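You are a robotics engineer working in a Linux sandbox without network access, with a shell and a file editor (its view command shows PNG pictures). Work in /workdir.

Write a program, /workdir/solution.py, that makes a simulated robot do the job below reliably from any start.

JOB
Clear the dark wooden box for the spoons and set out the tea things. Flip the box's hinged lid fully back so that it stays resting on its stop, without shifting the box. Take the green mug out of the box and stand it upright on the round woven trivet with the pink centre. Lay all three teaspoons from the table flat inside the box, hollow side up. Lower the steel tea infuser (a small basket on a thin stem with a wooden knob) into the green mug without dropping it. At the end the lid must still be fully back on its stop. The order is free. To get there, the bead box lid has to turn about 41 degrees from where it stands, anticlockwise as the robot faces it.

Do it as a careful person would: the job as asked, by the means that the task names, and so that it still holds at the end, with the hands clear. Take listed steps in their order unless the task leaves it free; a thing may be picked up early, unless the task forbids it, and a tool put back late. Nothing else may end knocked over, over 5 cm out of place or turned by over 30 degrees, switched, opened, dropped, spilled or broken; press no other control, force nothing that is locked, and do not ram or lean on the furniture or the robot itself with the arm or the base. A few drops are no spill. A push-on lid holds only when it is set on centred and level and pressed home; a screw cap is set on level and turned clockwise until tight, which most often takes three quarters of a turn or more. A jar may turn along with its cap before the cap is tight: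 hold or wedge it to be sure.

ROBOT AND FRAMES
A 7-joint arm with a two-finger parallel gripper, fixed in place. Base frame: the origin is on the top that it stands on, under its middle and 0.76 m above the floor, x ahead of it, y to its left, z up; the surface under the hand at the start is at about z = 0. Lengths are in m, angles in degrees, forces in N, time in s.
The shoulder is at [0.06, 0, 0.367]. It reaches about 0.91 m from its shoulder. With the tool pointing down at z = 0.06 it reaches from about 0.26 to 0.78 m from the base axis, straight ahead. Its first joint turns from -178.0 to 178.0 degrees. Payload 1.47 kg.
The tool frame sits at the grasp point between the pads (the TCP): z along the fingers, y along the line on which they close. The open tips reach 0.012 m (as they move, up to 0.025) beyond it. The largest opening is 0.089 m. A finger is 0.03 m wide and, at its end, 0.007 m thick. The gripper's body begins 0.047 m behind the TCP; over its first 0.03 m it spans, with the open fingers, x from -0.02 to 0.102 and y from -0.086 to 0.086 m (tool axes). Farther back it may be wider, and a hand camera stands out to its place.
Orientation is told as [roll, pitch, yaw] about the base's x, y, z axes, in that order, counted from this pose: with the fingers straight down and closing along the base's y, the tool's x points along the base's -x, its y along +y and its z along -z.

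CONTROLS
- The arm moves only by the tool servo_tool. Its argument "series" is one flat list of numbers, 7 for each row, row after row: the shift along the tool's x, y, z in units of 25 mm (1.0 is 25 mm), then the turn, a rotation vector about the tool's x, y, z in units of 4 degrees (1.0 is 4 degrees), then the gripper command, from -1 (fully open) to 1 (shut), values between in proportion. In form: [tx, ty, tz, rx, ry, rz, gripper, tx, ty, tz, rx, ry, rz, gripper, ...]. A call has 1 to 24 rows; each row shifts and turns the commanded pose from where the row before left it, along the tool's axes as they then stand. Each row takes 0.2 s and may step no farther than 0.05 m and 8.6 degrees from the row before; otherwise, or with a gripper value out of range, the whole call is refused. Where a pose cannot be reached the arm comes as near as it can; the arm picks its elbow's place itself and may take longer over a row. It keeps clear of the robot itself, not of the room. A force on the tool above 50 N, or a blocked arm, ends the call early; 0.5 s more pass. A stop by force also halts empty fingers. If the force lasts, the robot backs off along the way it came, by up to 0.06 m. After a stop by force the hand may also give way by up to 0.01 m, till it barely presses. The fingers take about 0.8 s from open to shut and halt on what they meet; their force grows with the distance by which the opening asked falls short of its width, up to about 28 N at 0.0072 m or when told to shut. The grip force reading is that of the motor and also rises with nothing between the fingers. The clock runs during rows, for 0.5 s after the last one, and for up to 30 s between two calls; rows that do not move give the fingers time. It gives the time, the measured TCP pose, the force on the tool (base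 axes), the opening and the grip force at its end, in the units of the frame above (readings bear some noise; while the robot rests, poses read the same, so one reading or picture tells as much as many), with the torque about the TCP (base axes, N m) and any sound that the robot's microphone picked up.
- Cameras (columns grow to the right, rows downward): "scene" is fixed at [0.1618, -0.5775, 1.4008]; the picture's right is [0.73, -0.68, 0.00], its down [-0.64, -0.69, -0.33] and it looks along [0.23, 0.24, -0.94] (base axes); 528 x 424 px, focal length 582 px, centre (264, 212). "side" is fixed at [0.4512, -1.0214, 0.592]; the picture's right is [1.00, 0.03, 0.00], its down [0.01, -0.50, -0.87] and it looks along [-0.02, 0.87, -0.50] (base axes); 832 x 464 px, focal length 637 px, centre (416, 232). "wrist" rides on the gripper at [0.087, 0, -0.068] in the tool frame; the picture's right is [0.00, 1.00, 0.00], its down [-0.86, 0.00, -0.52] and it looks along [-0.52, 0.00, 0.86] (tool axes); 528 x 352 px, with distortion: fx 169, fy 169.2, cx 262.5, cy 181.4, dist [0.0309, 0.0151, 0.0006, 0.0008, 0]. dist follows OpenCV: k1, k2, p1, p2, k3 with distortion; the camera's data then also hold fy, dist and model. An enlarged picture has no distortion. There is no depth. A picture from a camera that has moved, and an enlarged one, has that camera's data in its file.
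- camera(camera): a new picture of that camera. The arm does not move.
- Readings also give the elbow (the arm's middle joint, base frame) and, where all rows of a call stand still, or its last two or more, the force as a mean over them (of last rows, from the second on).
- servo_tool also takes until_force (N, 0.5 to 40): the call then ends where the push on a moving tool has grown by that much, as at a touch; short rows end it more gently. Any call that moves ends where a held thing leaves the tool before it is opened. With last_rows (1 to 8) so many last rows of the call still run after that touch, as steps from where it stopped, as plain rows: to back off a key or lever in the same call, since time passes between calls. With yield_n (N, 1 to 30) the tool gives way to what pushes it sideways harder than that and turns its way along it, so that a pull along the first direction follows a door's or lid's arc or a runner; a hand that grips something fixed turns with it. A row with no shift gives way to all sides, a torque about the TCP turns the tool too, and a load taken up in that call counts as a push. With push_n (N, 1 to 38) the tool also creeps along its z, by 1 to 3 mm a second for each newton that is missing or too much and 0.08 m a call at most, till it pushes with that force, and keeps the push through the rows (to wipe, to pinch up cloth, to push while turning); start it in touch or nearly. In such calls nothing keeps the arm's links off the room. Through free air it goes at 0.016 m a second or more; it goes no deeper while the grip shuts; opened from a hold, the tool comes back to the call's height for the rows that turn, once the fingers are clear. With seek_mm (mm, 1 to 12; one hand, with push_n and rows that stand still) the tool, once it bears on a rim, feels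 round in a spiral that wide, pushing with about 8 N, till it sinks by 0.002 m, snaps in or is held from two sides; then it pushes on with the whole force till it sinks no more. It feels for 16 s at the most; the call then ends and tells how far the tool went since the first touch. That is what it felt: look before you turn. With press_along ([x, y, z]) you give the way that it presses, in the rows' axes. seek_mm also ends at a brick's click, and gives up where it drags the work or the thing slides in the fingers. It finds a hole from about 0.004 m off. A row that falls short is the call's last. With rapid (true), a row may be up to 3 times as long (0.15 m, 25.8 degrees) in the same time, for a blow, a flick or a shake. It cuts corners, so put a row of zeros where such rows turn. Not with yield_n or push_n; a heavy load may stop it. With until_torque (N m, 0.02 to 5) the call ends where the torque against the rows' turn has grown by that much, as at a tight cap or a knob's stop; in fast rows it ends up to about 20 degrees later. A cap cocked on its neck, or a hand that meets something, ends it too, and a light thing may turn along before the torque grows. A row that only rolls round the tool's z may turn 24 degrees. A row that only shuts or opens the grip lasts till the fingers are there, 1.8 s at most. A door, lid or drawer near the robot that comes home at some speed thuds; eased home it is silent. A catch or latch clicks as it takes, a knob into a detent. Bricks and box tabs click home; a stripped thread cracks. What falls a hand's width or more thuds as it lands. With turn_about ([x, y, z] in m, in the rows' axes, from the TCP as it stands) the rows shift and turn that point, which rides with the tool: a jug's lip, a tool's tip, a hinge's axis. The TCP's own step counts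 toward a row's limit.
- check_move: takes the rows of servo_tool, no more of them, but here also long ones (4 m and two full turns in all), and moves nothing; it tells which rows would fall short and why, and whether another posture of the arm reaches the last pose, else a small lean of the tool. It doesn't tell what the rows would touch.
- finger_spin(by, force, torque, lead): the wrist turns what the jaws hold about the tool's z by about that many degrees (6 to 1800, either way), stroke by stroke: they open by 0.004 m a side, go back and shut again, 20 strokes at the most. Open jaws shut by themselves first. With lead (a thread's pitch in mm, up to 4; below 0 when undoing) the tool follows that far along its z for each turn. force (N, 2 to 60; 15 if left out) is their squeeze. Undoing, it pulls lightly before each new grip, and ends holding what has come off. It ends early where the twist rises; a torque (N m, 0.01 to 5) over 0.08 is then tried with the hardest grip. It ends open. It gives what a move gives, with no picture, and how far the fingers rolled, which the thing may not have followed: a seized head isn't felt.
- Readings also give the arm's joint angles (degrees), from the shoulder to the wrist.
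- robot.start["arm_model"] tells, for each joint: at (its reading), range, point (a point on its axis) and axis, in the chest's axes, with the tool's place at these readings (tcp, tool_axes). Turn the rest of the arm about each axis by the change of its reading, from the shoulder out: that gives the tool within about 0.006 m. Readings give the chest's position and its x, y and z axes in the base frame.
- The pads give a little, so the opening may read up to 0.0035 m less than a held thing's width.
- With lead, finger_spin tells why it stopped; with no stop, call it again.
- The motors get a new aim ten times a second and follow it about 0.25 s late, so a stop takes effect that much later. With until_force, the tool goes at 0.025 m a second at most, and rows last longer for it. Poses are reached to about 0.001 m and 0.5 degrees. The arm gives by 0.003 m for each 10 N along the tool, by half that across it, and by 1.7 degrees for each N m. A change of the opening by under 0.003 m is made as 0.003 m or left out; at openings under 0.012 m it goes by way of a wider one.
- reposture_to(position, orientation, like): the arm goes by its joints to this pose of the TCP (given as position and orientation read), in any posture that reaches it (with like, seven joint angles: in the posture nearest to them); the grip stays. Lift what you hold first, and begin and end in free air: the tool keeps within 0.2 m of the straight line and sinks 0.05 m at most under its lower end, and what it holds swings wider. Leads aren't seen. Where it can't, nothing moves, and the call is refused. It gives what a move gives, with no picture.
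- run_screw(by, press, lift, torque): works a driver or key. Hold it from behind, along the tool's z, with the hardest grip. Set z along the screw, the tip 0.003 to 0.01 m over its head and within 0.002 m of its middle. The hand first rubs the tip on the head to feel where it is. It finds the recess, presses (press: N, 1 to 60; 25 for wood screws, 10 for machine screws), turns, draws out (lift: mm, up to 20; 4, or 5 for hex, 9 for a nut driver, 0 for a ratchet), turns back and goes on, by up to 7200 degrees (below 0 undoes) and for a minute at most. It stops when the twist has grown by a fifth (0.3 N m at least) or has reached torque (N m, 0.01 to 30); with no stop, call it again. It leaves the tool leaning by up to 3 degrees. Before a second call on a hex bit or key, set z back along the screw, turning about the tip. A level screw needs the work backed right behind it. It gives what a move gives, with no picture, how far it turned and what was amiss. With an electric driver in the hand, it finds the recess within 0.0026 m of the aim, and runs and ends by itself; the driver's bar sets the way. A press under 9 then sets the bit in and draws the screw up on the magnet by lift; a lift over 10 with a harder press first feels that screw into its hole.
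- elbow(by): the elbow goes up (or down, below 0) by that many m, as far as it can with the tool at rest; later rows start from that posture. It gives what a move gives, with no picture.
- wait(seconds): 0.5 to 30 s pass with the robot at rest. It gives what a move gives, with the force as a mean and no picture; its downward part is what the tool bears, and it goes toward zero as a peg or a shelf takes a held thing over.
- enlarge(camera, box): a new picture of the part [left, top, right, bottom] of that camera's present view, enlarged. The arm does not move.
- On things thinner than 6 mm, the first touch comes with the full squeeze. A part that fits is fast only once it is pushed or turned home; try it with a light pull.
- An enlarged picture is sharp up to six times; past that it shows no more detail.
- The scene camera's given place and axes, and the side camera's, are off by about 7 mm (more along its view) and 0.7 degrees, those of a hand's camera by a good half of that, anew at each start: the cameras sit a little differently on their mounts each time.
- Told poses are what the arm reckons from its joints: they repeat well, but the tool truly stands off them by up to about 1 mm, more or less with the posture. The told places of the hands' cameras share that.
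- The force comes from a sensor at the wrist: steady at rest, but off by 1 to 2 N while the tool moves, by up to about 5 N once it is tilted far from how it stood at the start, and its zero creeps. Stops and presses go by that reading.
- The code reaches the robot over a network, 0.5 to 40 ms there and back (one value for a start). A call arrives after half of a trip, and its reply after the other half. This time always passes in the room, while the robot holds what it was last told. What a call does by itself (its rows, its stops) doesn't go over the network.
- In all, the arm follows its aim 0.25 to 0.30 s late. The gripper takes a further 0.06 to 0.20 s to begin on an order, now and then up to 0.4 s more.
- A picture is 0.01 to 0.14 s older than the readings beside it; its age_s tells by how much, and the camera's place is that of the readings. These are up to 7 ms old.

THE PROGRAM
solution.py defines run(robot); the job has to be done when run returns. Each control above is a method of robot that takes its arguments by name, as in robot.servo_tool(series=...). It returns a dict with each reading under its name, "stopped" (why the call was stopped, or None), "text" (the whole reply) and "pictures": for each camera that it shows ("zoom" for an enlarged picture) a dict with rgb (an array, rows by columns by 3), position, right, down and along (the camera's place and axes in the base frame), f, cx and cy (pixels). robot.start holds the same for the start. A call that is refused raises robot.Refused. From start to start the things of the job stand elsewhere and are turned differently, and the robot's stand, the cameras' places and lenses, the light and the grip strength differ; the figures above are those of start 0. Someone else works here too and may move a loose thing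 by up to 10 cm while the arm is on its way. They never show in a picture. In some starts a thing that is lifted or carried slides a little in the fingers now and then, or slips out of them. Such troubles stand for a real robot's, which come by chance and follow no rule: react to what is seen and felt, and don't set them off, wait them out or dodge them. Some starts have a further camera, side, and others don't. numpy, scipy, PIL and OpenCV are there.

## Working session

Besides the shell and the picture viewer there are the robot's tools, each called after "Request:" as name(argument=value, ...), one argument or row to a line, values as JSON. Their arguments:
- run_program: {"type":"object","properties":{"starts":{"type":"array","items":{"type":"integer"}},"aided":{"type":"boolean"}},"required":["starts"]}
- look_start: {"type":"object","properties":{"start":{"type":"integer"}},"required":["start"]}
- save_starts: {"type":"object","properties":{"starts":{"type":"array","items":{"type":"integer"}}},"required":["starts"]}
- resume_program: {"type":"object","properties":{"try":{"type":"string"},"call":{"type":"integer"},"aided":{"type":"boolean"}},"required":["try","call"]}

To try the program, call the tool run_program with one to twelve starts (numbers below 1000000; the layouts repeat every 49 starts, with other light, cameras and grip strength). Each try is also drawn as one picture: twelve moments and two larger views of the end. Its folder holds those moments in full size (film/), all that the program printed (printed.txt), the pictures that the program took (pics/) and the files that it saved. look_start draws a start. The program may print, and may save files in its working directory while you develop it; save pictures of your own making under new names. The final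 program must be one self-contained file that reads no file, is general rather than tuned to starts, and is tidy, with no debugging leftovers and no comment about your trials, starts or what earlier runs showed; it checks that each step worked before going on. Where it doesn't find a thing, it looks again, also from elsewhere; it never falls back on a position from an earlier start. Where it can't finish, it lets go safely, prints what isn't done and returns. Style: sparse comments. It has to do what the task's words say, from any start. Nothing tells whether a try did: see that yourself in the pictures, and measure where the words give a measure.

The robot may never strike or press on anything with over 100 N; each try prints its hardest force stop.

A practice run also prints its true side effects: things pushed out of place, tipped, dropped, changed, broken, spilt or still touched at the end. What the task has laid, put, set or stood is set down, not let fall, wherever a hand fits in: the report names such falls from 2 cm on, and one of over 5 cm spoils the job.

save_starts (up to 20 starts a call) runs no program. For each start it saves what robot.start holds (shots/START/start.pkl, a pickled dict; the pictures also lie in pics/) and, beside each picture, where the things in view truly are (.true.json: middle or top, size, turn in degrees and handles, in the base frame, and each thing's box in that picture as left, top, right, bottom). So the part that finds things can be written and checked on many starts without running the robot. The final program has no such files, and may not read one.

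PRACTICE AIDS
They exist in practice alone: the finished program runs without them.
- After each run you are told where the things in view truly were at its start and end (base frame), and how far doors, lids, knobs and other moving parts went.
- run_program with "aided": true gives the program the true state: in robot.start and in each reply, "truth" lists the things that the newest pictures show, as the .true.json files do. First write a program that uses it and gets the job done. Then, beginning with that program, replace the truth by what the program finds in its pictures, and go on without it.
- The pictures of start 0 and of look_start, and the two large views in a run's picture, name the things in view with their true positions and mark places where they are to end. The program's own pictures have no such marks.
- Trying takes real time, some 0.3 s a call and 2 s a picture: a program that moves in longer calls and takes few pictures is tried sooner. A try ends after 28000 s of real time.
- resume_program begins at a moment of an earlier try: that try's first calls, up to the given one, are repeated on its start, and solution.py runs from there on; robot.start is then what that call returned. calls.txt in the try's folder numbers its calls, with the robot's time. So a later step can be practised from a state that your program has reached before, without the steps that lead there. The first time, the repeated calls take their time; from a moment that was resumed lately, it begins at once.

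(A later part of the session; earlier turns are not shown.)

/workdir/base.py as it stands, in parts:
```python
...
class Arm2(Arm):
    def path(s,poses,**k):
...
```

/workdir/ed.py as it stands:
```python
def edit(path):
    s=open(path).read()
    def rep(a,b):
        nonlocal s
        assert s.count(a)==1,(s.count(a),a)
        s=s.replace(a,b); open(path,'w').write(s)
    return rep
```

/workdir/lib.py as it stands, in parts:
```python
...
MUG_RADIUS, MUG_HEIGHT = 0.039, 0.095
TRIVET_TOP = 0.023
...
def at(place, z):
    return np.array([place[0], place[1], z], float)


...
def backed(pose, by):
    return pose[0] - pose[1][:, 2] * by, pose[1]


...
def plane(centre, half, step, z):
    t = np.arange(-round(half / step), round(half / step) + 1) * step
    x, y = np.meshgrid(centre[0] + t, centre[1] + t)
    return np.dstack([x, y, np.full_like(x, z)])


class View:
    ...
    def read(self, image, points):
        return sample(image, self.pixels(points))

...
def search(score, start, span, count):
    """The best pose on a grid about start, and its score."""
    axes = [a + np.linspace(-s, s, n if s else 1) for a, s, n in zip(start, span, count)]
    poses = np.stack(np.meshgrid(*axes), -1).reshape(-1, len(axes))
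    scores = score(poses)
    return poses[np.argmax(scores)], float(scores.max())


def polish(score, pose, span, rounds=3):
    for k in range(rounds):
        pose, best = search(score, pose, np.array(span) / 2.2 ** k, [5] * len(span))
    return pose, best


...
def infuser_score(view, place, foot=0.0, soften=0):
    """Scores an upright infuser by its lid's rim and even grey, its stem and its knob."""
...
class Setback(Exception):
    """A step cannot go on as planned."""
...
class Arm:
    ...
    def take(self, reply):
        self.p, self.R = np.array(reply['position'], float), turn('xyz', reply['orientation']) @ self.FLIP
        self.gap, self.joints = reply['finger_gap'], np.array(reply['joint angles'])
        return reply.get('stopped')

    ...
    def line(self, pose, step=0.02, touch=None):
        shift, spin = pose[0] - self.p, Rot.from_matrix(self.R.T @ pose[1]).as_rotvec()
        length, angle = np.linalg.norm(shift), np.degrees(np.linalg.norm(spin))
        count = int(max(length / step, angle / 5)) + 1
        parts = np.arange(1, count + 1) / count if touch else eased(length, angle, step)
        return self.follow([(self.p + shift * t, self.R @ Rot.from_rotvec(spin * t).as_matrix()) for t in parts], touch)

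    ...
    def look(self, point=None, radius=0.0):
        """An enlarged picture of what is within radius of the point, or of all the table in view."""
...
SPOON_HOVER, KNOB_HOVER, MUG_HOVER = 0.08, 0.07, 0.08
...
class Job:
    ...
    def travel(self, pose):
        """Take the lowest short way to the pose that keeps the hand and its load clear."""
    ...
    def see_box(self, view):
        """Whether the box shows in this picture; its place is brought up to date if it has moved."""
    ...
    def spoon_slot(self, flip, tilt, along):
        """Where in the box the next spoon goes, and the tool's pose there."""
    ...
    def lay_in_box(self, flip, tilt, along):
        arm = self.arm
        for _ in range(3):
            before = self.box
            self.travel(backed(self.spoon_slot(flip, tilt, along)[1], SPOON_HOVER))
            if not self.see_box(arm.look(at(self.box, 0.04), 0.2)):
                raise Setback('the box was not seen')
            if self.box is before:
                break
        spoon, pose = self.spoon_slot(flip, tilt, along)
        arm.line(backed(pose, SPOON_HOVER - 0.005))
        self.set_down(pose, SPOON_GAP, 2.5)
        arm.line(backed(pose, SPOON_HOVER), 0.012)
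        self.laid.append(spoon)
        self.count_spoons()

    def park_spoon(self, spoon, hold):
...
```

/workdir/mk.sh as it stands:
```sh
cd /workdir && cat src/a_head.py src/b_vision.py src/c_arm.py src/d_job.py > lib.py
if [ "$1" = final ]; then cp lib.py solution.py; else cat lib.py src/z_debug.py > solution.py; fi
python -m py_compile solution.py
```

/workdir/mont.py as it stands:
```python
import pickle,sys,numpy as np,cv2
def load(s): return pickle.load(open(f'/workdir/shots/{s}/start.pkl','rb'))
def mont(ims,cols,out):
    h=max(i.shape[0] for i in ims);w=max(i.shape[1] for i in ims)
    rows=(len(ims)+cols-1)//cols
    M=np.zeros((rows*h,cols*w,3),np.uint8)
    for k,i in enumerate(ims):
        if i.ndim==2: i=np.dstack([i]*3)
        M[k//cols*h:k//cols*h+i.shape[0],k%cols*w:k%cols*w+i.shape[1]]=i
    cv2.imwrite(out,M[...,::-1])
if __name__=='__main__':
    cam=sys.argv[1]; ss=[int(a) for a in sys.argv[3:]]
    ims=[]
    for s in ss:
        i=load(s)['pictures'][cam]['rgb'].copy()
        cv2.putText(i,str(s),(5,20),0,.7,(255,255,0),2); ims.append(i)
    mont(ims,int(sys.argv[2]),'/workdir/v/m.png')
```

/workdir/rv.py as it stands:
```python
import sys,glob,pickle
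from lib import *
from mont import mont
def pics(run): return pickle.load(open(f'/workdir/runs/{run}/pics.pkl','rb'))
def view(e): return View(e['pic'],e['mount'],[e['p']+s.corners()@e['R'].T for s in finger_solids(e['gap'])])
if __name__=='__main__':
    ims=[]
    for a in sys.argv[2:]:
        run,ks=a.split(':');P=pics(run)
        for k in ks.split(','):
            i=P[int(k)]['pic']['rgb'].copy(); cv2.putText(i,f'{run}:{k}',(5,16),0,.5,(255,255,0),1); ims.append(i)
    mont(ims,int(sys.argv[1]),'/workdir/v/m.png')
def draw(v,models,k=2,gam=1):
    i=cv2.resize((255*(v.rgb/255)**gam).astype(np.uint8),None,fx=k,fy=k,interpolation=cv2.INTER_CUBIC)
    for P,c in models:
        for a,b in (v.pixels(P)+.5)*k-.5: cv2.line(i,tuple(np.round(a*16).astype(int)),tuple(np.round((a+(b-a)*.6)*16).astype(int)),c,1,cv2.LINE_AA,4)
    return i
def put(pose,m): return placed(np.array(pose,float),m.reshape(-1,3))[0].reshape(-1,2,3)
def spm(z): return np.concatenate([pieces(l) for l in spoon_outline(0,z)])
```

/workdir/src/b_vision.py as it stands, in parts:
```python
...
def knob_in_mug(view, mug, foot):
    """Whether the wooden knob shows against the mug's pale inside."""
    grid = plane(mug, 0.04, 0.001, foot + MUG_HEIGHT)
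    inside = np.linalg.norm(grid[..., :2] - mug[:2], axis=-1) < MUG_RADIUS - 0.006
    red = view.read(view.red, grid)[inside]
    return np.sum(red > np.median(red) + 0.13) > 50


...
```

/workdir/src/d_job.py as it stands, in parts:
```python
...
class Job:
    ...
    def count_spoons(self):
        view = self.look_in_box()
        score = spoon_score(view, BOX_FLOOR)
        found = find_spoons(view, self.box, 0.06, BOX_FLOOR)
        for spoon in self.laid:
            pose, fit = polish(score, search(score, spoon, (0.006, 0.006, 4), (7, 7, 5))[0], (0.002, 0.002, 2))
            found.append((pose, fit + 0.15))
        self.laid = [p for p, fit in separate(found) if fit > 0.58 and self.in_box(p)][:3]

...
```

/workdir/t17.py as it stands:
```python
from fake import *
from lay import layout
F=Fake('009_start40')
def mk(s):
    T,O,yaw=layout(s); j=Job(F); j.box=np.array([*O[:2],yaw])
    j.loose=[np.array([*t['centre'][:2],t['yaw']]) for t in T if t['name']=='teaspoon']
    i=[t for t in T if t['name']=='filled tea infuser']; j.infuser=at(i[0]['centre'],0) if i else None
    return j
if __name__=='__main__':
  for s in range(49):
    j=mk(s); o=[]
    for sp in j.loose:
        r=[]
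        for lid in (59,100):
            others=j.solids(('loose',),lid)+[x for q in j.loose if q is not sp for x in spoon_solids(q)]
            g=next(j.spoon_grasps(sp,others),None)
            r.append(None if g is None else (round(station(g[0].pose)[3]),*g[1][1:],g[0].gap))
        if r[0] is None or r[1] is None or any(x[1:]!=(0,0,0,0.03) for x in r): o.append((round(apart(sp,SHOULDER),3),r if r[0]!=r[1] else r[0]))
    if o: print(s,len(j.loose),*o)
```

View /workdir/v/m.png

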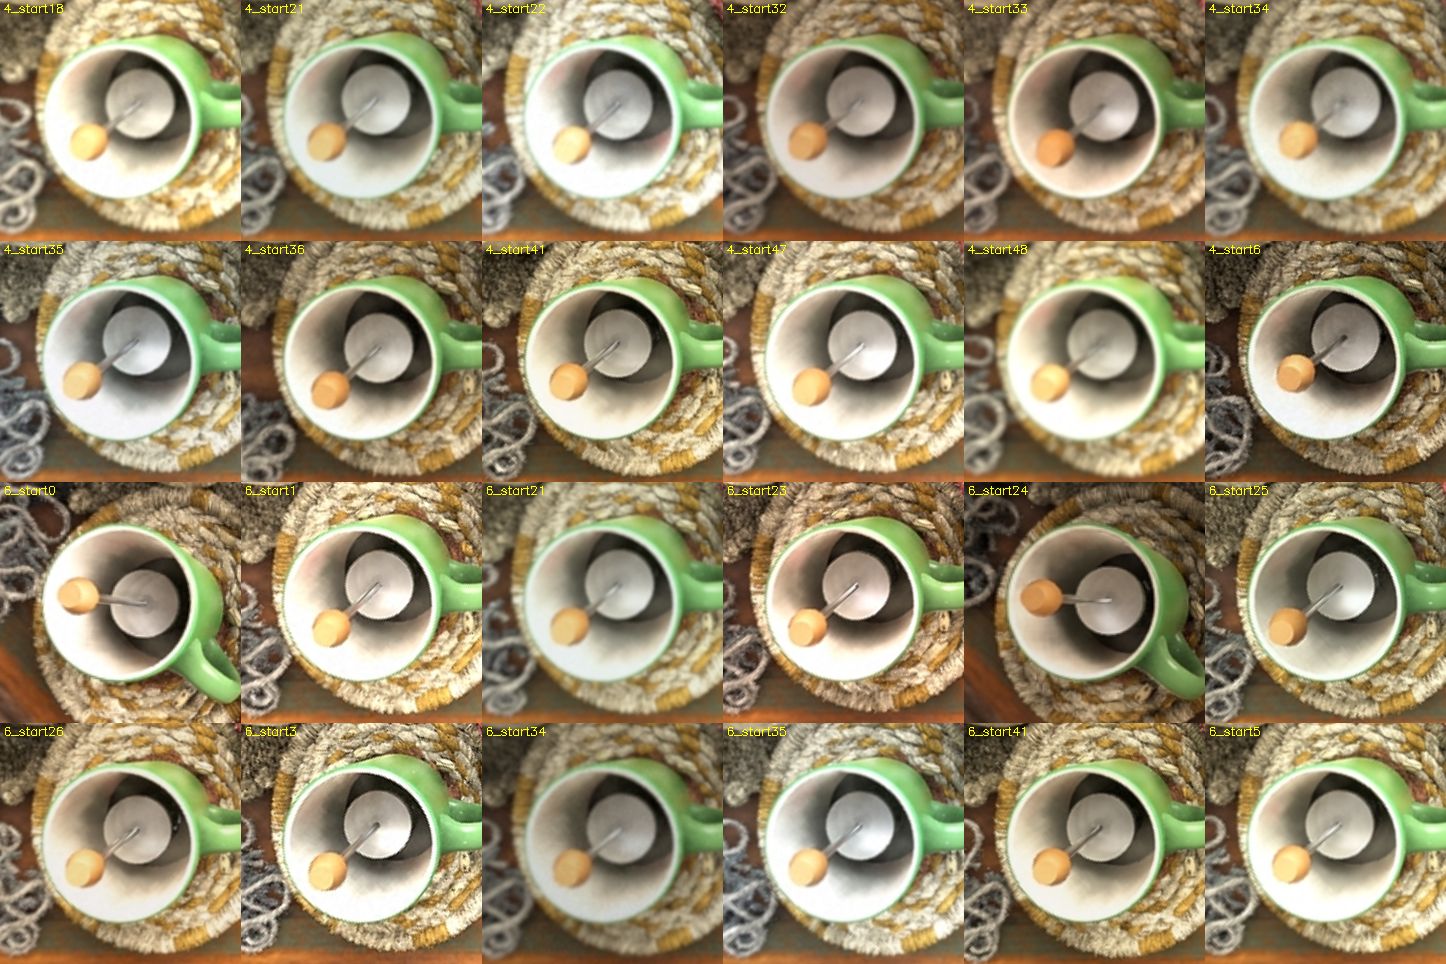

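```bash
cd /workdir && cat > t20.py <<'E'
import sys,glob,pickle,re,os
from rv import *
def cue(v,mug):
    grid=plane(mug,0.04,0.001,TRIVET_TOP+MUG_HEIGHT)
    inside=np.linalg.norm(grid[...,:2]-mug[:2],axis=-1)<MUG_RADIUS-0.006
    r,g,b=v.read(v.rgb,grid)[inside].T
    w=(r-b)/np.percentile(r,90)
    foot=TRIVET_TOP+0.006
    p,s=search(infuser_score(v,mug,foot,1.5),at(mug,0),(0.015,0.015,0),(11,11,1))
    p,s=polish(infuser_score(v,p,foot),p,(0.003,0.003,0))
    return [int(np.sum(w>np.median(w)+t)) for t in (0.15,0.2,0.25)],round(s,2)
for run in sorted(glob.glob('runs/01[346]_*')):
    run=os.path.basename(run)
    if not os.path.exists(f'runs/{run}/pics.pkl'): continue
    L=open(f'runs/{run}/log.txt').read().split('\n')
    k=None;mug=None;P=pics(run);neg=None;state=0
    for l in L:
        m=re.search(r'look (\d+)',l)
        if m:k=int(m[1])
        if '> lower_infuser' in l and state==0: state=1
        m=re.search(r'= find_mug \[\[([-\d.]+), ([-\d.]+), ([-\d.]+)\]',l)
        if m:
            mug=np.array([float(x) for x in m.groups()])
            if state==1: neg=cue(view(P[k]),mug); state=2
        if 'knob_in_mug' in l:
            print(run,cue(view(P[k]),mug),neg)
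E
python t20.py
```

```text
013_start13 ([304, 284, 255], 0.7) ([0, 0, 0], 0.07)
013_start14 ([246, 220, 179], 0.56) ([0, 0, 0], 0.0)
013_start15 ([306, 274, 223], 0.66) ([0, 0, 0], 0.07)
013_start16 ([303, 279, 248], 0.76) ([0, 0, 0], 0.15)
013_start17 ([322, 294, 275], 0.69) ([0, 0, 0], 0.18)
013_start19 ([291, 261, 154], 0.68) ([0, 0, 0], 0.11)
013_start20 ([309, 285, 265], 0.73) ([0, 0, 0], 0.2)
013_start48 ([290, 265, 228], 0.67) ([0, 0, 0], -0.0)
013_start8 ([288, 267, 248], 0.61) ([0, 0, 0], 0.05)
014_start18 ([283, 252, 196], 0.63) ([0, 0, 0], -0.0)
014_start21 ([303, 280, 258], 0.72) ([0, 0, 0], 0.13)
014_start22 ([294, 236, 119], 0.68) ([0, 0, 0], 0.16)
014_start32 ([314, 287, 261], 0.56) ([0, 0, 0], -0.01)
014_start33 ([331, 294, 271], 0.62) ([0, 0, 0], -0.01)
014_start34 ([314, 282, 259], 0.61) ([0, 0, 0], 0.04)
014_start35 ([310, 289, 265], 0.7) ([0, 0, 0], 0.17)
014_start36 ([307, 286, 268], 0.67) ([0, 0, 0], 0.02)
014_start41 ([299, 277, 263], 0.63) ([0, 0, 0], 0.04)
014_start47 ([309, 282, 260], 0.61) ([0, 0, 0], 0.08)
014_start48 ([322, 274, 229], 0.61) ([0, 0, 0], 0.02)
014_start6 ([302, 284, 261], 0.61) ([0, 0, 0], 0.02)
016_start0 ([301, 266, 226], 0.62) ([0, 0, 0], -0.03)
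016_start1 ([307, 279, 240], 0.66) ([0, 0, 0], 0.02)
016_start21 ([302, 283, 259], 0.67) ([0, 0, 0], 0.17)
016_start23 ([310, 269, 229], 0.59) ([0, 0, 0], -0.04)
016_start24 ([333, 306, 287], 0.58) ([0, 0, 0], -0.02)
016_start25 ([306, 288, 266], 0.68) ([0, 0, 0], 0.11)
016_start26 ([301, 261, 150], 0.62) ([0, 0, 0], 0.01)
016_start3 ([312, 292, 270], 0.67) ([0, 0, 0], 0.09)
016_start34 ([309, 288, 262], 0.69) ([0, 0, 0], 0.08)
016_start35 ([312, 282, 265], 0.72) ([0, 0, 0], 0.15)
016_start41 ([298, 281, 259], 0.66) ([0, 0, 0], 0.07)
016_start5 ([299, 281, 243], 0.71) ([0, 0, 0], 0.1)
```

```bash
cd /workdir && python - <<'E'
from ed import edit
rep=edit('src/b_vision.py')
rep("""    red = view.read(view.red, grid)[inside]
    return np.sum(red > np.median(red) + 0.13) > 50
""","""    r, _, b = view.read(view.rgb, grid)[inside].T
    warmth = (r - b) / np.percentile(r, 90)
    return np.sum(warmth > np.median(warmth) + 0.15) > 60
""")
E
python sp.py 016 | grep -A8 -E "start(5|41|35)\b" | head -40; cat sp.py; cat hold.py
```

```text
016_start35
   22 [(-22.0, -31.0, 95.0, 179, 0)] [-21, -30, 114]
   23 [(-21.0, -35.0, 13.0, 179, 0)] 
   30 [(-21.0, -35.0, 13.0, 179, 0), (-19.0, 9.0, 96.0, 178, 17)] [-20, 8, 115]
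   31 [(-21.0, -35.0, 13.0, 179, 0), (-20.0, 17.0, 13.0, 178, 13)] 
   34 [(-21.0, -35.0, 13.0, 179, 0), (8.0, -9.0, 93.0, 179, 2), (-20.0, 17.0, 13.0, 178, 13)] [8, -9, 112]
   35 [(-21.0, -35.0, 13.0, 179, 0), (9.0, -9.0, 13.0, 179, 5), (-20.0, 17.0, 13.0, 178, 13)] 
016_start41
   26 [(-20.0, -28.0, 97.0, -180, 1)] [-21, -26, 113]
   27 [(-20.0, -32.0, 13.0, -180, 0)] 
   30 [(-20.0, -32.0, 13.0, -180, 0), (23.0, 13.0, 97.0, 0, 6)] [23, 13, 114]
   31 [(-20.0, -32.0, 13.0, -180, 0), (23.0, 20.0, 13.0, 0, 0)] 
   34 [(-20.0, -32.0, 13.0, -180, 0), (37.0, -3.0, 94.0, 179, 0), (23.0, 20.0, 13.0, 0, 0)] [39, -2, 114]
   35 [(-20.0, -32.0, 13.0, -180, 0), (23.0, -3.0, 13.0, -180, 0), (23.0, 22.0, 13.0, 0, 13)] 
016_start5
   26 [(23.0, -30.0, 95.0, 0, 0)] [22, -29, 113]
   27 [(23.0, -34.0, 13.0, 0, 0)] 
   30 [(23.0, -34.0, 13.0, 0, 0), (-21.0, 10.0, 96.0, 179, 3)] [-23, 8, 114]
   31 [(23.0, -34.0, 13.0, 0, 0), (-21.0, 18.0, 13.0, -180, 0)] 
   34 [(23.0, -34.0, 13.0, 0, 0), (24.0, -8.0, 95.0, -1, 2), (-21.0, 18.0, 13.0, -180, 0)] [21, -8, 113]
   35 [(22.0, -38.0, 13.0, -1, 18), (24.0, -7.0, 13.0, -1, 13), (-21.0, 18.0, 13.0, -180, 0)] 
from rv import *
# spoon poses in box frame over time
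for d in sorted(glob.glob(f'runs/{sys.argv[1]}*')):
    P=pickle.load(open(d+'/pics.pkl','rb')); box=None; last=None; print(d[5:])
    for k,e in enumerate(P):
        T=e['truth'] or []
        for q in T:
            if q['name']=='bead box': box=np.array([*q.get('centre',q.get('top'))[:2],q['yaw']])
        if box is None: continue
        sp=[(*np.round(local(box,q['centre'])*1000,1).tolist(),round(wrap(q['yaw']-box[2])),q['tilt']) for q in T if q['name']=='teaspoon']
        sp=sorted([s for s in sp if abs(s[0])<110 and abs(s[1])<70],key=lambda t:t[1])
        if sp and sp!=last:
            h=np.round(local(box,e['p'])*1000).astype(int).tolist() if any(s[2]>40 for s in sp) else ''
            print('  ',k,sp,h); last=sp
from rv import *
for d in sorted(glob.glob(f'runs/{sys.argv[1]}*')):
    P=pickle.load(open(d+'/pics.pkl','rb')); out=[]
    for k,e in enumerate(P):
        for q in e['truth'] or []:
            if 'centre' not in q: continue
            c=np.array(q['centre']); v=(c-e['p'])
            R=e['R']; hd=np.degrees(np.arctan2(-R[1,0],-R[0,0]))
            h=turn('z',-hd)@v*1000
            if q['name']=='teaspoon' and c[2]>0.04: out.append(f"s{k}({h[0]:.0f},{h[1]:.0f},{h[2]:.0f};{(q['yaw']-hd+90)%180-90:.0f},{q['tilt']})")
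            if q['name']=='mug' and c[2]>0.085:
                b=turn('z',-hd)@(v-turn('z',q['yaw'])[:,0]*0.0185)*1000; out.append(f"m{k}({b[0]:.0f},{b[1]:.0f},{b[2]:.0f};{q['tilt']})")
            if q['name']=='filled tea infuser' and c[2]>0.12: out.append(f"i{k}({h[0]:.0f},{h[1]:.0f},{h[2]:.0f};{q['tilt']})")
    print(d[5:],*out)
```

```bash
cd /workdir && python hold.py 016 | head -60
```

```text
016_start0 m18(1,1,-29;0) s22(-0,1,-19;-1,4) s26(-1,-1,-18;0,6) s30(-0,-0,-18;-0,1) i35(-6,-0,-69;0)
016_start1 m18(1,0,-28;0) s22(-1,2,-18;0,4) s26(-1,-1,-18;0,6) s30(-1,1,-19;-0,0) i36(-3,-0,-70;0)
016_start21 m21(2,1,-29;0) s26(0,1,-18;1,8) s30(-2,-1,-18;0,3) s34(-0,-0,-18;1,6) i39(-4,0,-70;0)
016_start23 m18(-0,-0,-29;0) s22(-1,0,-18;-0,3) s28(-14,-2,-19;-0,8) s32(-0,-0,-18;-0,1) i37(-4,-1,-69;0)
016_start24 m18(-1,1,-29;1) s22(-1,0,-18;-1,4) s26(-4,-1,-18;0,2) s30(-0,-0,-18;0,3) i35(-2,0,-70;0)
016_start25 m18(-1,1,-30;1) s22(24,2,-19;0,3) s26(2,-1,-20;-0,2) s30(1,0,-19;0,2) i35(-4,1,-68;0)
016_start26 m18(1,1,-28;0) s22(0,1,-18;-1,1) s26(1,-1,-18;0,4) s30(-2,0,-18;0,2) i35(-5,-1,-69;0)
016_start3 m18(-0,0,-29;0) s22(0,1,-18;-1,5) s29(2,-1,-20;-1,2) s33(0,1,-19;0,0) i38(-1,1,-70;0)
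016_start34 m21(-1,1,-29;0) s29(-2,1,-18;-1,2) s33(-1,-1,-18;0,1) s37(-2,0,-19;0,1) i42(-0,0,-71;1)
016_start35 m18(1,1,-28;0) s22(1,1,-19;-1,0) s30(-2,-1,-19;-2,17) s34(-0,-0,-19;-1,2) i39(-6,-0,-65;0)
016_start41 m21(-1,-1,-30;0) s26(-1,2,-16;-0,1) s30(-1,-0,-16;-0,6) s34(2,1,-20;-1,0) i39(-2,1,-71;0)
016_start5 m21(-0,1,-28;0) s26(-2,1,-18;0,0) s30(-2,-2,-19;-1,3) s34(-3,0,-18;-1,2) i39(-4,-1,-69;1)
```

```bash
cd /workdir && grep -n "laid\|> move_spoon\|> lay_in\|> set_down" runs/016_start5/log.txt; sed -n '/> lay_in_box/,$p' runs/016_start5/log.txt | grep -A22 "> lay_in_box" | tail -24 | cut -c1-190; cat t18.py
```

```text
84:  41.6 #36 > move_spoon
102:  74.6 #50 > set_down
163: 138.1 #88 > set_down
175: 150.8 #96 > move_spoon
206: 183.6 #120 > lay_in_box
213: 193.1 #124 > set_down
228: 209.9 #133   laid ['[0.025, -0.0352, -2.5455]']
229: 209.9 #133 > move_spoon
245: 228.4 #146 > lay_in_box
251: 235.6 #149 > set_down
267: 251.6 #158   laid ['[-0.025, 0.0172, -179.5455]', '[0.021, -0.0358, -3.7521]']
268: 251.6 #158 > move_spoon
284: 269.5 #171 > lay_in_box
291: 277.8 #175 > set_down
307: 294.1 #184   laid ['[-0.0238, 0.0162, -178.3388]', '[0.0245, -0.0082, 1.9587]', '[0.0292, -0.0405, -8.7521]']
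332: 319.1 #202 > set_down
353: 337.7 #214   laid ['[-0.0243, 0.017, -178.6777]', '[0.0247, -0.007, 1.7107]', '[0.0301, -0.0401, -8.2975]']
--
 269.5 #171 > lay_in_box
 275.7 #172   . servo_tool 24  [0.7209, 0.0624, 0.1259] [0.2, 0.0, -179.6] F [-0.6, -0.3, 0.3] [0.04, -0.09, 0.0] gap 0.0069 q [5.6, 52.0, -0.3, 73.1, 0.1, 55.0, 5.0]    56.2s
 276.5 #173   . servo_tool 1  [0.7212, 0.0625, 0.1133] [-0.1, 0.1, 179.7] F [0.1, 0.0, 0.2] [0.01, 0.01, 0.0] gap 0.0069 q [5.6, 53.1, -0.3, 73.2, 0.4, 53.5, 5.5]    6.9s
 276.5 #174   T teaspoon (0.724, 0.062, 0.095) -1.0 2  [0.087, 0.103]
 276.5 #174   look 34
 276.5 #174   = fit_box [[0.6987, 0.0693, -0.2182] 0.432]
 277.8 #175   . servo_tool 1  [0.7217, 0.0603, 0.1078] [-0.1, 0.1, 179.7] F [-0.1, -0.1, -0.1] [0.01, -0.02, 0.0] gap 0.0069 q [5.4, 53.8, -0.3, 72.9, 0.4, 53.2, 5.3]    11.7s
 277.8 #175 > set_down
 280.9 #176   . servo_tool 13 2.5 [0.7206, 0.061, 0.0421] [-0.1, 0.0, -179.8] F [-0.3, -0.1, 0.0] [0.0, -0.04, 0.01] gap 0.0069 q [5.4, 61.2, -0.2, 71.1, 0.3, 47.7, 4.9]    29.4s
 284.2 #177   . servo_tool 15 2.5 [0.7219, 0.0617, 0.0313] [0.4, -0.1, 179.7] F [0.0, -0.6, 1.0] [0.07, -0.05, 0.01] gap 0.0069 q [5.8, 62.9, -0.6, 69.8, 0.1, 47.4, 5.8] stopped in row 14: t
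 285.3 #178   . servo_tool 2  [0.7218, 0.0618, 0.0313] [0.4, -0.1, 179.7] F [-0.2, -0.8, 0.3] [0.09, -0.03, 0.01] gap 0.0129 q [5.8, 62.9, -0.6, 69.8, 0.1, 47.4, 5.8]    9.9s
 288.1 #179   . servo_tool 11  [0.7206, 0.0607, 0.113] [0.0, 0.2, -179.8] F [-0.4, -0.4, 0.3] [0.06, -0.06, 0.0] gap 0.0129 q [5.4, 52.9, -0.2, 73.7, 0.3, 53.2, 4.9]    22.0s
 290.3 #180   . servo_tool 8  [0.7182, 0.06, 0.2998] [-0.2, 0.0, -179.8] F [0.1, 0.0, 0.3] [-0.01, 0.0, 0.0] gap 0.0129 q [5.2, 41.6, -0.1, 62.0, 0.3, 76.4, 4.8]    18.2s
 292.0 #181   . servo_tool 2  [0.7183, 0.0601, 0.3001] [-0.2, 0.0, -179.8] F [0.0, -0.3, 0.2] [0.04, -0.01, 0.0] gap 0.0888 q [5.2, 41.6, -0.1, 61.9, 0.3, 76.4, 4.8]    14.1s
 293.3 #182   . reposture_to 0  [0.6493, 0.0186, 0.2996] [-0.3, 0.1, -179.8] F [0.4, -0.1, 0.3] [0.01, 0.05, 0.0] gap 0.0888 q [2.4, 24.3, -0.8, 89.4, 0.6, 66.3, 1.2]    11.6s
 294.1 #183   . servo_tool 1  [0.6492, 0.0198, 0.3007] [0.2, -0.1, 179.7] F [0.0, 0.2, 0.1] [-0.03, -0.01, -0.01] gap 0.0888 q [2.8, 24.3, -0.9, 89.0, 0.2, 66.7, 2.2]    6.6s
 294.1 #184   T teaspoon (0.724, 0.063, 0.013) -1.0 13  [0.003, 0.024]
 294.1 #184   T teaspoon (0.722, 0.032, 0.013) -1.0 18  [0.002, 0.025]
 294.1 #184   look 35
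 294.1 #184   = fit_lid 101.000
 294.1 #184   = fit_box [[0.6991, 0.0693, -0.0632] 0.451]
 294.1 #184   = fit_lid 100.500
 294.1 #184   = find_spoons [[[0.6757, 0.0855, -178.3099] 0.846] [[0.7237, 0.0614, 1.6281] 0.681] [[0.728, 0.0287, -9.1818] 0.643] [[0.6893, 0.154, -7.5] 0.480]]
from t17 import *
import time
j=mk(0); j.box=np.array([0.7,0.0,0]); j.lid=100; j.infuser=None
for flips in itertools.product((0,180),repeat=3):
  for tilt,along in ((0,0),(10,-0.024),(-10,0.005)):
    j.laid=[];o=[];t=time.time()
    for k,f in enumerate(flips):
        r=j.spoon_slot(f,*((tilt,along) if k==2 else (0,0)))
        if r is None: o.append(None); continue
        j.laid.append(r[0]); o.append((round((r[0][0]-0.7)*1000),round(r[0][1]*1000)))
    print(flips,tilt,along,o,round(time.time()-t,1))
```

```bash
cd /workdir && python rv.py 3 016_start5:31,35,40 016_start41:31,35 016_start35:35
```

```text
(no output)
```

View /workdir/v/m.png

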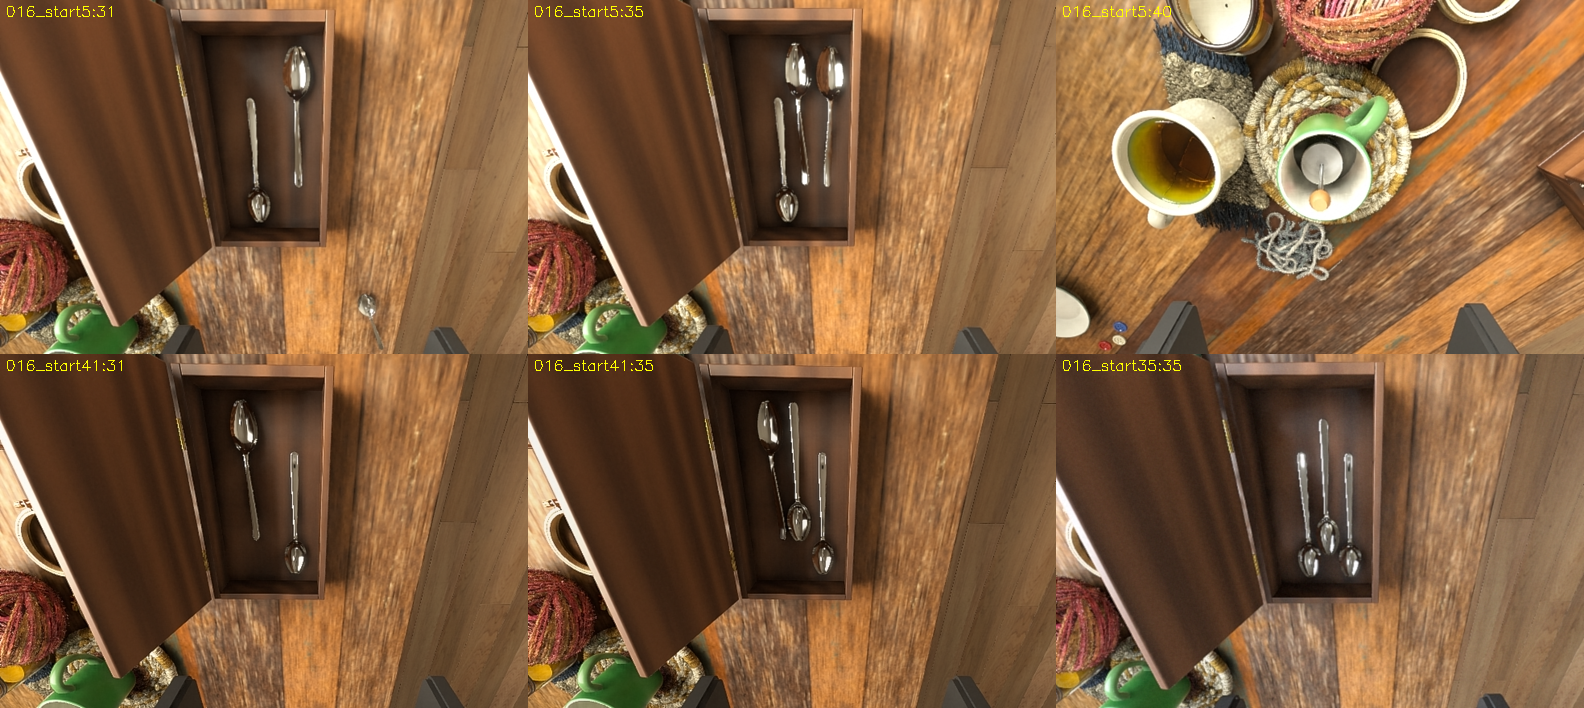

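```bash
cd /workdir && python - <<'E'
from ed import edit
rep=edit('src/d_job.py')
rep("""            pose, fit = polish(score, search(score, spoon, (0.006, 0.006, 4), (7, 7, 5))[0], (0.002, 0.002, 2))
            found.append((pose, fit + 0.15))
""","""            _, fit = polish(score, search(score, spoon, (0.006, 0.006, 4), (7, 7, 5))[0], (0.002, 0.002, 2))
            found.append((spoon, fit + 0.15))
""")
E
grep -n "teaspoon\|> [a-z_]*\|level" runs/016_start35/log.txt | cut -c1-120 | sed -n 8,60p
```

```text
144: 113.0 #73 > move_spoon
150: 115.3 #77 > pick
160: 130.2 #86 > lay_in_box
162: 136.4 #88   T teaspoon (0.678, 0.039, 0.095) 179.0 0  [0.087, 0.102]
166: 137.6 #89 > set_down
175: 153.3 #98   T teaspoon (0.679, 0.035, 0.013) 179.0 0  [0.006, 0.02]
182: 153.3 #98 > move_spoon
190: 156.8 #104 > pick
200: 175.3 #113 > park_spoon
202: 180.3 #114 > set_down
211: 197.8 #123   T teaspoon (0.405, -0.017, 0.007) -161.0 13  [-0.003, 0.018]
215: 197.8 #123 > move_spoon
220: 199.8 #126 > level_spoon
227: 209.5 #132   = level_spoon True
232: 215.6 #137   T teaspoon (0.404, -0.016, 0.007) -160.0 5  [-0.001, 0.015]
236: 215.6 #138 > pick
246: 230.2 #147 > lay_in_box
248: 234.8 #149   T teaspoon (0.681, 0.079, 0.096) 178.0 17  [0.084, 0.108]
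252: 236.0 #150 > set_down
261: 251.8 #159   T teaspoon (0.68, 0.087, 0.013) 178.0 13  [0.003, 0.024]
268: 251.8 #159 > move_spoon
274: 255.5 #163 > pick
284: 271.1 #172 > lay_in_box
287: 279.8 #175   T teaspoon (0.708, 0.061, 0.093) 179.0 2  [0.085, 0.1]
291: 281.0 #176 > set_down
300: 297.1 #185   T teaspoon (0.709, 0.061, 0.013) 179.0 5  [0.005, 0.021]
307: 297.1 #185 > lower_infuser
317: 303.6 #192 > pick
332: 323.1 #203 > set_down
```

```bash
cd /workdir && grep -l "slipped" runs/*/log.txt; grep -h "!!" runs/01[2346]*/log.txt | sed 's/.*!! //' | sort | uniq -c; ls runs | tr '\n' ' '; grep -h EXTRA runs/01[346]*/log.txt | sed 's/.*EXTRA//' | cut -c1-80 | sort | uniq -c | sort -rn | head
```

```text
runs/014_start34/log.txt
runs/014_start41/log.txt
      1 no loose spoon was found
      1 the arm fell short of its aim
     15 the grip missed
      1 the infuser does not show in the mug
      4 the infuser was not found standing
      2 the mug was not seen
      2 the thing slipped out of the fingers
004_start3 005_start3 006_start35 007_start0 007_start1 007_start17 007_start21 007_start24 007_start35 007_start40 007_start43 007_start47 007_start48 007_start5 007_start8 008_start0 009_start1 009_start21 009_start24 009_start35 009_start40 009_start47 010_start10 010_start11 010_start12 010_start2 010_start21 010_start3 010_start4 010_start40 010_start5 010_start6 010_start7 010_start9 011_start2 012_start2 013_start13 013_start14 013_start15 013_start16 013_start17 013_start18 013_start19 013_start20 013_start33 013_start41 013_start48 013_start8 014_start18 014_start21 014_start22 014_start32 014_start33 014_start34 014_start35 014_start36 014_start41 014_start47 014_start48 014_start6 015_start23 015_start29 015_start3 015_start31 016_start0 016_start1 016_start21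 016_start23 016_start24 016_start25 016_start26 016_start3 016_start34 016_start35 016_start41 016_start5       1  {'out of reach, approached as far as the arm can': 'row 1 (row 1: the arm is st
      1  {'out of reach, approached as far as the arm can': "row 9 (row 9: the arm would
```

```bash
cd /workdir && for r in 014_start34 014_start41; do echo == $r; grep -B16 -A3 "slipped" runs/$r/log.txt | sed 's/ q \[[^]]*\]//' | cut -c1-230; done
```

```text
== 014_start34
 154.1 #101   = find_spoons [[[0.2119, 0.0661, -86.3099] 1.014] [[0.2654, -0.0566, -159.8099] 0.963] [[0.0924, 0.0721, -76.8099] 0.322] [[0.2876, 0.2403, 112.5] 0.263] [[0.2605, 0.0941, -163.0537] 0.258]]
 154.1 #102   . check_move every row is in reach
 154.1 #102 > pick
 156.3 #103   . servo_tool 2  [0.3083, 0.1072, 0.3008] [0.0, -0.1, -156.6] F [0.0, -0.1, 0.1] [0.01, 0.01, 0.0] gap 0.0305    18.7s
 160.3 #104   . servo_tool 17  [0.2252, 0.0752, 0.1086] [-7.8, -0.1, -86.0] F [-0.4, -0.1, 0.5] [0.0, -0.07, 0.01] gap 0.0305    46.6s
 160.3 #105   look 25
 165.0 #106   . servo_tool 15 4 [0.2152, 0.075, 0.0356] [-8.2, 0.2, -86.4] F [0.0, 0.1, 0.5] [-0.02, -0.01, 0.01] gap 0.0305    44.3s
 166.1 #107   . servo_tool 3 4 [0.2144, 0.0741, 0.0303] [-7.8, -0.1, -86.5] F [0.2, 0.2, 0.4] [-0.03, 0.02, 0.01] gap 0.0305    11.8s
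 167.5 #108   . servo_tool 2  [0.2144, 0.0741, 0.0305] [-7.8, 0.0, -86.5] F [0.4, 0.0, 1.1] [0.04, 0.04, -0.01] gap 0.0067    11.8s
 169.2 #109   . servo_tool 6  [0.2253, 0.0748, 0.1095] [-8.1, 0.1, -86.0] F [-0.1, 0.0, -0.3] [0.0, -0.01, 0.0] gap 0.006    15.6s
 169.2 #109 > park_spoon
 171.9 #110   . servo_tool 10  [0.4022, 0.0833, 0.1085] [-8.1, -0.2, -68.0] F [0.0, 0.0, -0.2] [0.0, 0.0, 0.01] gap 0.006    23.7s
 171.9 #110 > set_down
 175.2 #111   . servo_tool 14 2.5 [0.3935, 0.0791, 0.0404] [-7.8, 0.1, -68.0] F [-0.1, -0.1, 0.1] [0.01, -0.02, 0.0] gap 0.006    30.8s
 176.3 #112   . servo_tool 16 2.5 [0.3931, 0.0795, 0.0362] [-7.8, 0.1, -68.0] F [-0.1, 0.0, 0.2] [0.0, -0.02, 0.0] gap 0.0 stopped in row 5: the held thing left the tool; the commanded pose is now the measured one   11.4s
 177.8 #113   . wait 0  [0.393, 0.0795, 0.0362] [-7.8, 0.1, -68.0] F [0.2, 0.1, 0.1] [-0.02, 0.02, 0.0] gap 0.0    12.7s
 177.8 #113 !! the thing slipped out of the fingers
 177.8 #113 > recover
 179.2 #114   . servo_tool 2  [0.393, 0.0795, 0.0362] [-7.8, 0.1, -68.0] F [0.0, 0.0, 0.1] [0.0, 0.01, 0.0] gap 0.014    13.6s
 180.7 #115   . servo_tool 5  [0.4006, 0.0818, 0.0961] [-7.7, 0.1, -68.0] F [0.0, 0.1, 0.0] [-0.02, 0.0, 0.0] gap 0.014    16.9s
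== 014_start41
 254.1 #153   T teaspoon (0.569, 0.204, 0.007) 6.0 0  [0.0, 0.014]
 254.1 #153   look 32
 254.1 #153   = find_spoons [[[0.5678, 0.207, 6.7438] 0.811] [[0.4722, 0.245, 175.8099] 0.489] [[0.4696, 0.279, 38.3099] 0.398] [[0.4493, 0.2858, 0.8719] 0.360] [[0.5484, 0.2668, 28.1901] 0.310]]
 254.1 #153 > level_spoon
 254.1 #154   . check_move every row is in reach
 254.1 #154   = level_spoon False
 254.1 #155   . check_move every row is in reach
 254.1 #155 > pick
 256.3 #156   . servo_tool 2  [0.529, 0.2758, 0.2999] [0.3, -0.1, -149.6] F [0.8, 0.5, 0.1] [-0.08, 0.1, 0.0] gap 0.0295    19.6s
 258.5 #157   . servo_tool 8  [0.5589, 0.2198, 0.109] [7.7, 0.2, -173.2] F [1.0, 0.4, -0.1] [-0.09, 0.13, -0.02] gap 0.0295    23.9s
 258.5 #158   look 33
 262.1 #159   . servo_tool 15 4 [0.559, 0.2098, 0.0365] [7.9, 0.1, -173.2] F [0.7, 0.3, 0.0] [-0.05, 0.11, -0.01] gap 0.0295    36.3s
 263.5 #160   . servo_tool 4 4 [0.5592, 0.2092, 0.0297] [7.9, 0.0, -173.2] F [0.8, 0.4, 0.0] [-0.07, 0.1, -0.01] gap 0.0295    13.2s
 264.8 #161   . servo_tool 2  [0.5598, 0.2093, 0.0304] [8.4, 0.2, -173.3] F [0.8, 0.4, 1.5] [-0.1, 0.1, -0.04] gap 0.006    13.6s
 266.0 #162   . servo_tool 6  [0.5586, 0.2146, 0.0748] [8.0, -0.3, -173.2] F [0.4, 0.5, -0.8] [-0.11, 0.09, -0.01] gap 0.0 stopped in row 4: the held thing left the tool; the commanded pose is now the measured one   12.2s
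 267.6 #163   . wait 0  [0.5591, 0.2149, 0.0748] [8.0, -0.3, -173.2] F [0.7, 0.4, -0.1] [-0.09, 0.09, -0.01] gap 0.0    15.3s
 267.6 #163 !! the thing slipped out of the fingers
 267.6 #163 > recover
 268.7 #164   . servo_tool 2  [0.5582, 0.2145, 0.0748] [8.0, -0.3, -173.2] F [0.7, 0.6, -0.1] [-0.1, 0.1, -0.01] gap 0.0139    13.4s
 270.3 #165   . servo_tool 5  [0.5574, 0.2231, 0.1343] [8.0, -0.2, -173.2] F [0.7, 0.4, -0.1] [-0.07, 0.1, -0.01] gap 0.0139    16.1s
```

```bash
cd /workdir && python - <<'E'
from ed import edit
rep=edit('src/c_arm.py')
rep("""        self.gap, self.joints = reply['finger_gap'], np.array(reply['joint angles'])
""","""        self.gap = reply['finger_gap']
""")
rep=edit('src/d_job.py')
rep("""        for _ in range(3):
            before = self.box
            self.travel(backed(self.spoon_slot(flip, tilt, along)[1], SPOON_HOVER))
            if not self.see_box(arm.look(at(self.box, 0.04), 0.2)):
                raise Setback('the box was not seen')
            if self.box is before:
                break
        spoon, pose = self.spoon_slot(flip, tilt, along)
        arm.line(backed(pose, SPOON_HOVER - 0.005))
""","""        for _ in range(3):
            before, slot = self.box, self.spoon_slot(flip, tilt, along)
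            if slot is None:
                raise Setback('there is no room for the spoon in the box')
            spoon, pose = slot
            self.travel(backed(pose, SPOON_HOVER))
            if not self.see_box(arm.look(at(self.box, 0.04), 0.2)):
                raise Setback('the box was not seen')
            if self.box is before:
                break
        else:
            raise Setback('the box does not stay in its place')
        arm.line(backed(pose, SPOON_HOVER - 0.005))
""")
E
sh mk.sh final; awk 'length>120{print FILENAME": "FNR": "length}' src/[a-d]*.py | wc -l; awk 'length>120{print FILENAME":"FNR": "$0}' src/[a-d]*.py
python - <<'E'
import ast,re
s=open('/workdir/lib.py').read(); t=ast.parse(s)
names=set()
for n in ast.walk(t):
    if isinstance(n,(ast.FunctionDef,ast.ClassDef)): names.add(n.name)
    if isinstance(n,ast.Name) and isinstance(n.ctx,ast.Store): names.add(n.id)
    if isinstance(n,ast.Attribute) and isinstance(n.ctx,ast.Store): names.add(n.attr)
    if isinstance(n,ast.alias): names.add(n.asname or n.name)
print([n for n in names if len(re.findall(r'\b'+n+r'\b',s))<2])
for f in ast.walk(t):
    if isinstance(f,ast.FunctionDef):
        st={n.id for n in ast.walk(f) if isinstance(n,ast.Name) and isinstance(n.ctx,ast.Store)}|{a.arg for a in f.args.args}
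        ld={n.id for n in ast.walk(f) if isinstance(n,ast.Name) and isinstance(n.ctx,ast.Load)}
        u=st-ld-{'_','self'}
        if u: print(f.name,u)
E
```

```text
19
src/a_head.py:173:     bends = [(gap / 2 + 0.021, tip - 0.0455), (gap / 2 + 0.0535 - 0.01 * wide, tip - 0.063 - 0.016 * wide), (0.05, -0.09)]
src/a_head.py:176:     body = [block([-0.025, -0.053, -0.047], [0.037, 0.053, -0.145]), block([-0.056, -0.018, -0.075], [-0.03, 0.018, -0.12]),
src/b_vision.py:26:         self.told = np.array(picture['position'], float), np.array([picture[k] for k in ('right', 'down', 'along')], float)
src/b_vision.py:40:         gx, gy = (3 * d - 2 * d.mean(2, keepdims=True) for d in (cv2.Sobel(log, -1, 1, 0) / 8, cv2.Sobel(log, -1, 0, 1) / 8))
src/b_vision.py:118:     return grain / np.sqrt(blur(grain * grain, 6) + 0.02 ** 2), view.sees(grid) & (r > 1.1 * g) & (g > 0.98 * b) & (r < 2.2 * g)
src/b_vision.py:127:         flat.append((view, np.clip(128 + 50 * grain, 0, 255).astype(np.uint8), cv2.erode(wood.astype(np.uint8), np.ones((15, 15)))))
src/b_vision.py:186:     return model_score(views, pose, np.concatenate([box_edges(), lid_solid(lid).edges()]), solids + list(others), soften)
src/b_vision.py:227:         seen = [v.sees(points, solids) & (body.distance(v.on_plane(v.pixels(points), foot + 0.09)) > 0.003) for v in views]
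src/b_vision.py:228:         return sum((v.read(v.green, points) * s).sum(1) for v, s in zip(views, seen)) / (sum(s.sum(1) for s in seen) + 1)
src/b_vision.py:285:     bowl = [arc(0.023 + grow, 0.0145 + grow, z + 0.008, side * a, side * (a + 75), 5, 0.047) for side in (1, -1) for a in (0, 75)]
src/c_arm.py:77:             stopped = self.take(self.robot.servo_tool(series=self.series(part), **({'until_force': touch} if touch else {})))
src/c_arm.py:123:         picture = self.robot.enlarge(camera='wrist', box=[int(c) for c in (*corner, *(corner + size))])['pictures']['zoom']
src/d_job.py:90:                 front, side, back = (station((p, pose[1]))[:2] for p in placed(self.box, [[x, y, 0] for y in (-0.16, -0.01, 0.2)])[0])
src/d_job.py:121:         return any(room < 0.03 and all(apart(p, c) > r for c, r in known) for p, room in zip(track, self.room_at(track)))
src/d_job.py:379:         arm.follow([astride(self.lid + swing * t, LID_LENGTH + 0.002) for t in eased(np.radians(swing) * LID_LENGTH, swing, 0.007)])
src/d_job.py:519:             if abs(station(pose)[3]) < 120 and approach_clearance(pose, SPOON_HOVER, hand_points(0.018), self.solids()) > 0.012:
src/d_job.py:550:                 _, (_, tilt, roll, _) = next(self.spoon_grasps(spoon, self.solids(('loose', 'base'), lid)), (None, [99] * 4))
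src/d_job.py:565:             if (least == 0 or abs(off) <= 40) and approach_clearance(pose, KNOB_HOVER, hand_points(0.045), solids) > spare:
src/d_job.py:569:         return self.infuser is not None and next(self.knob_grasps(self.solids(('infuser',), LID_STOP), 0.015), None) is None
['run']
```

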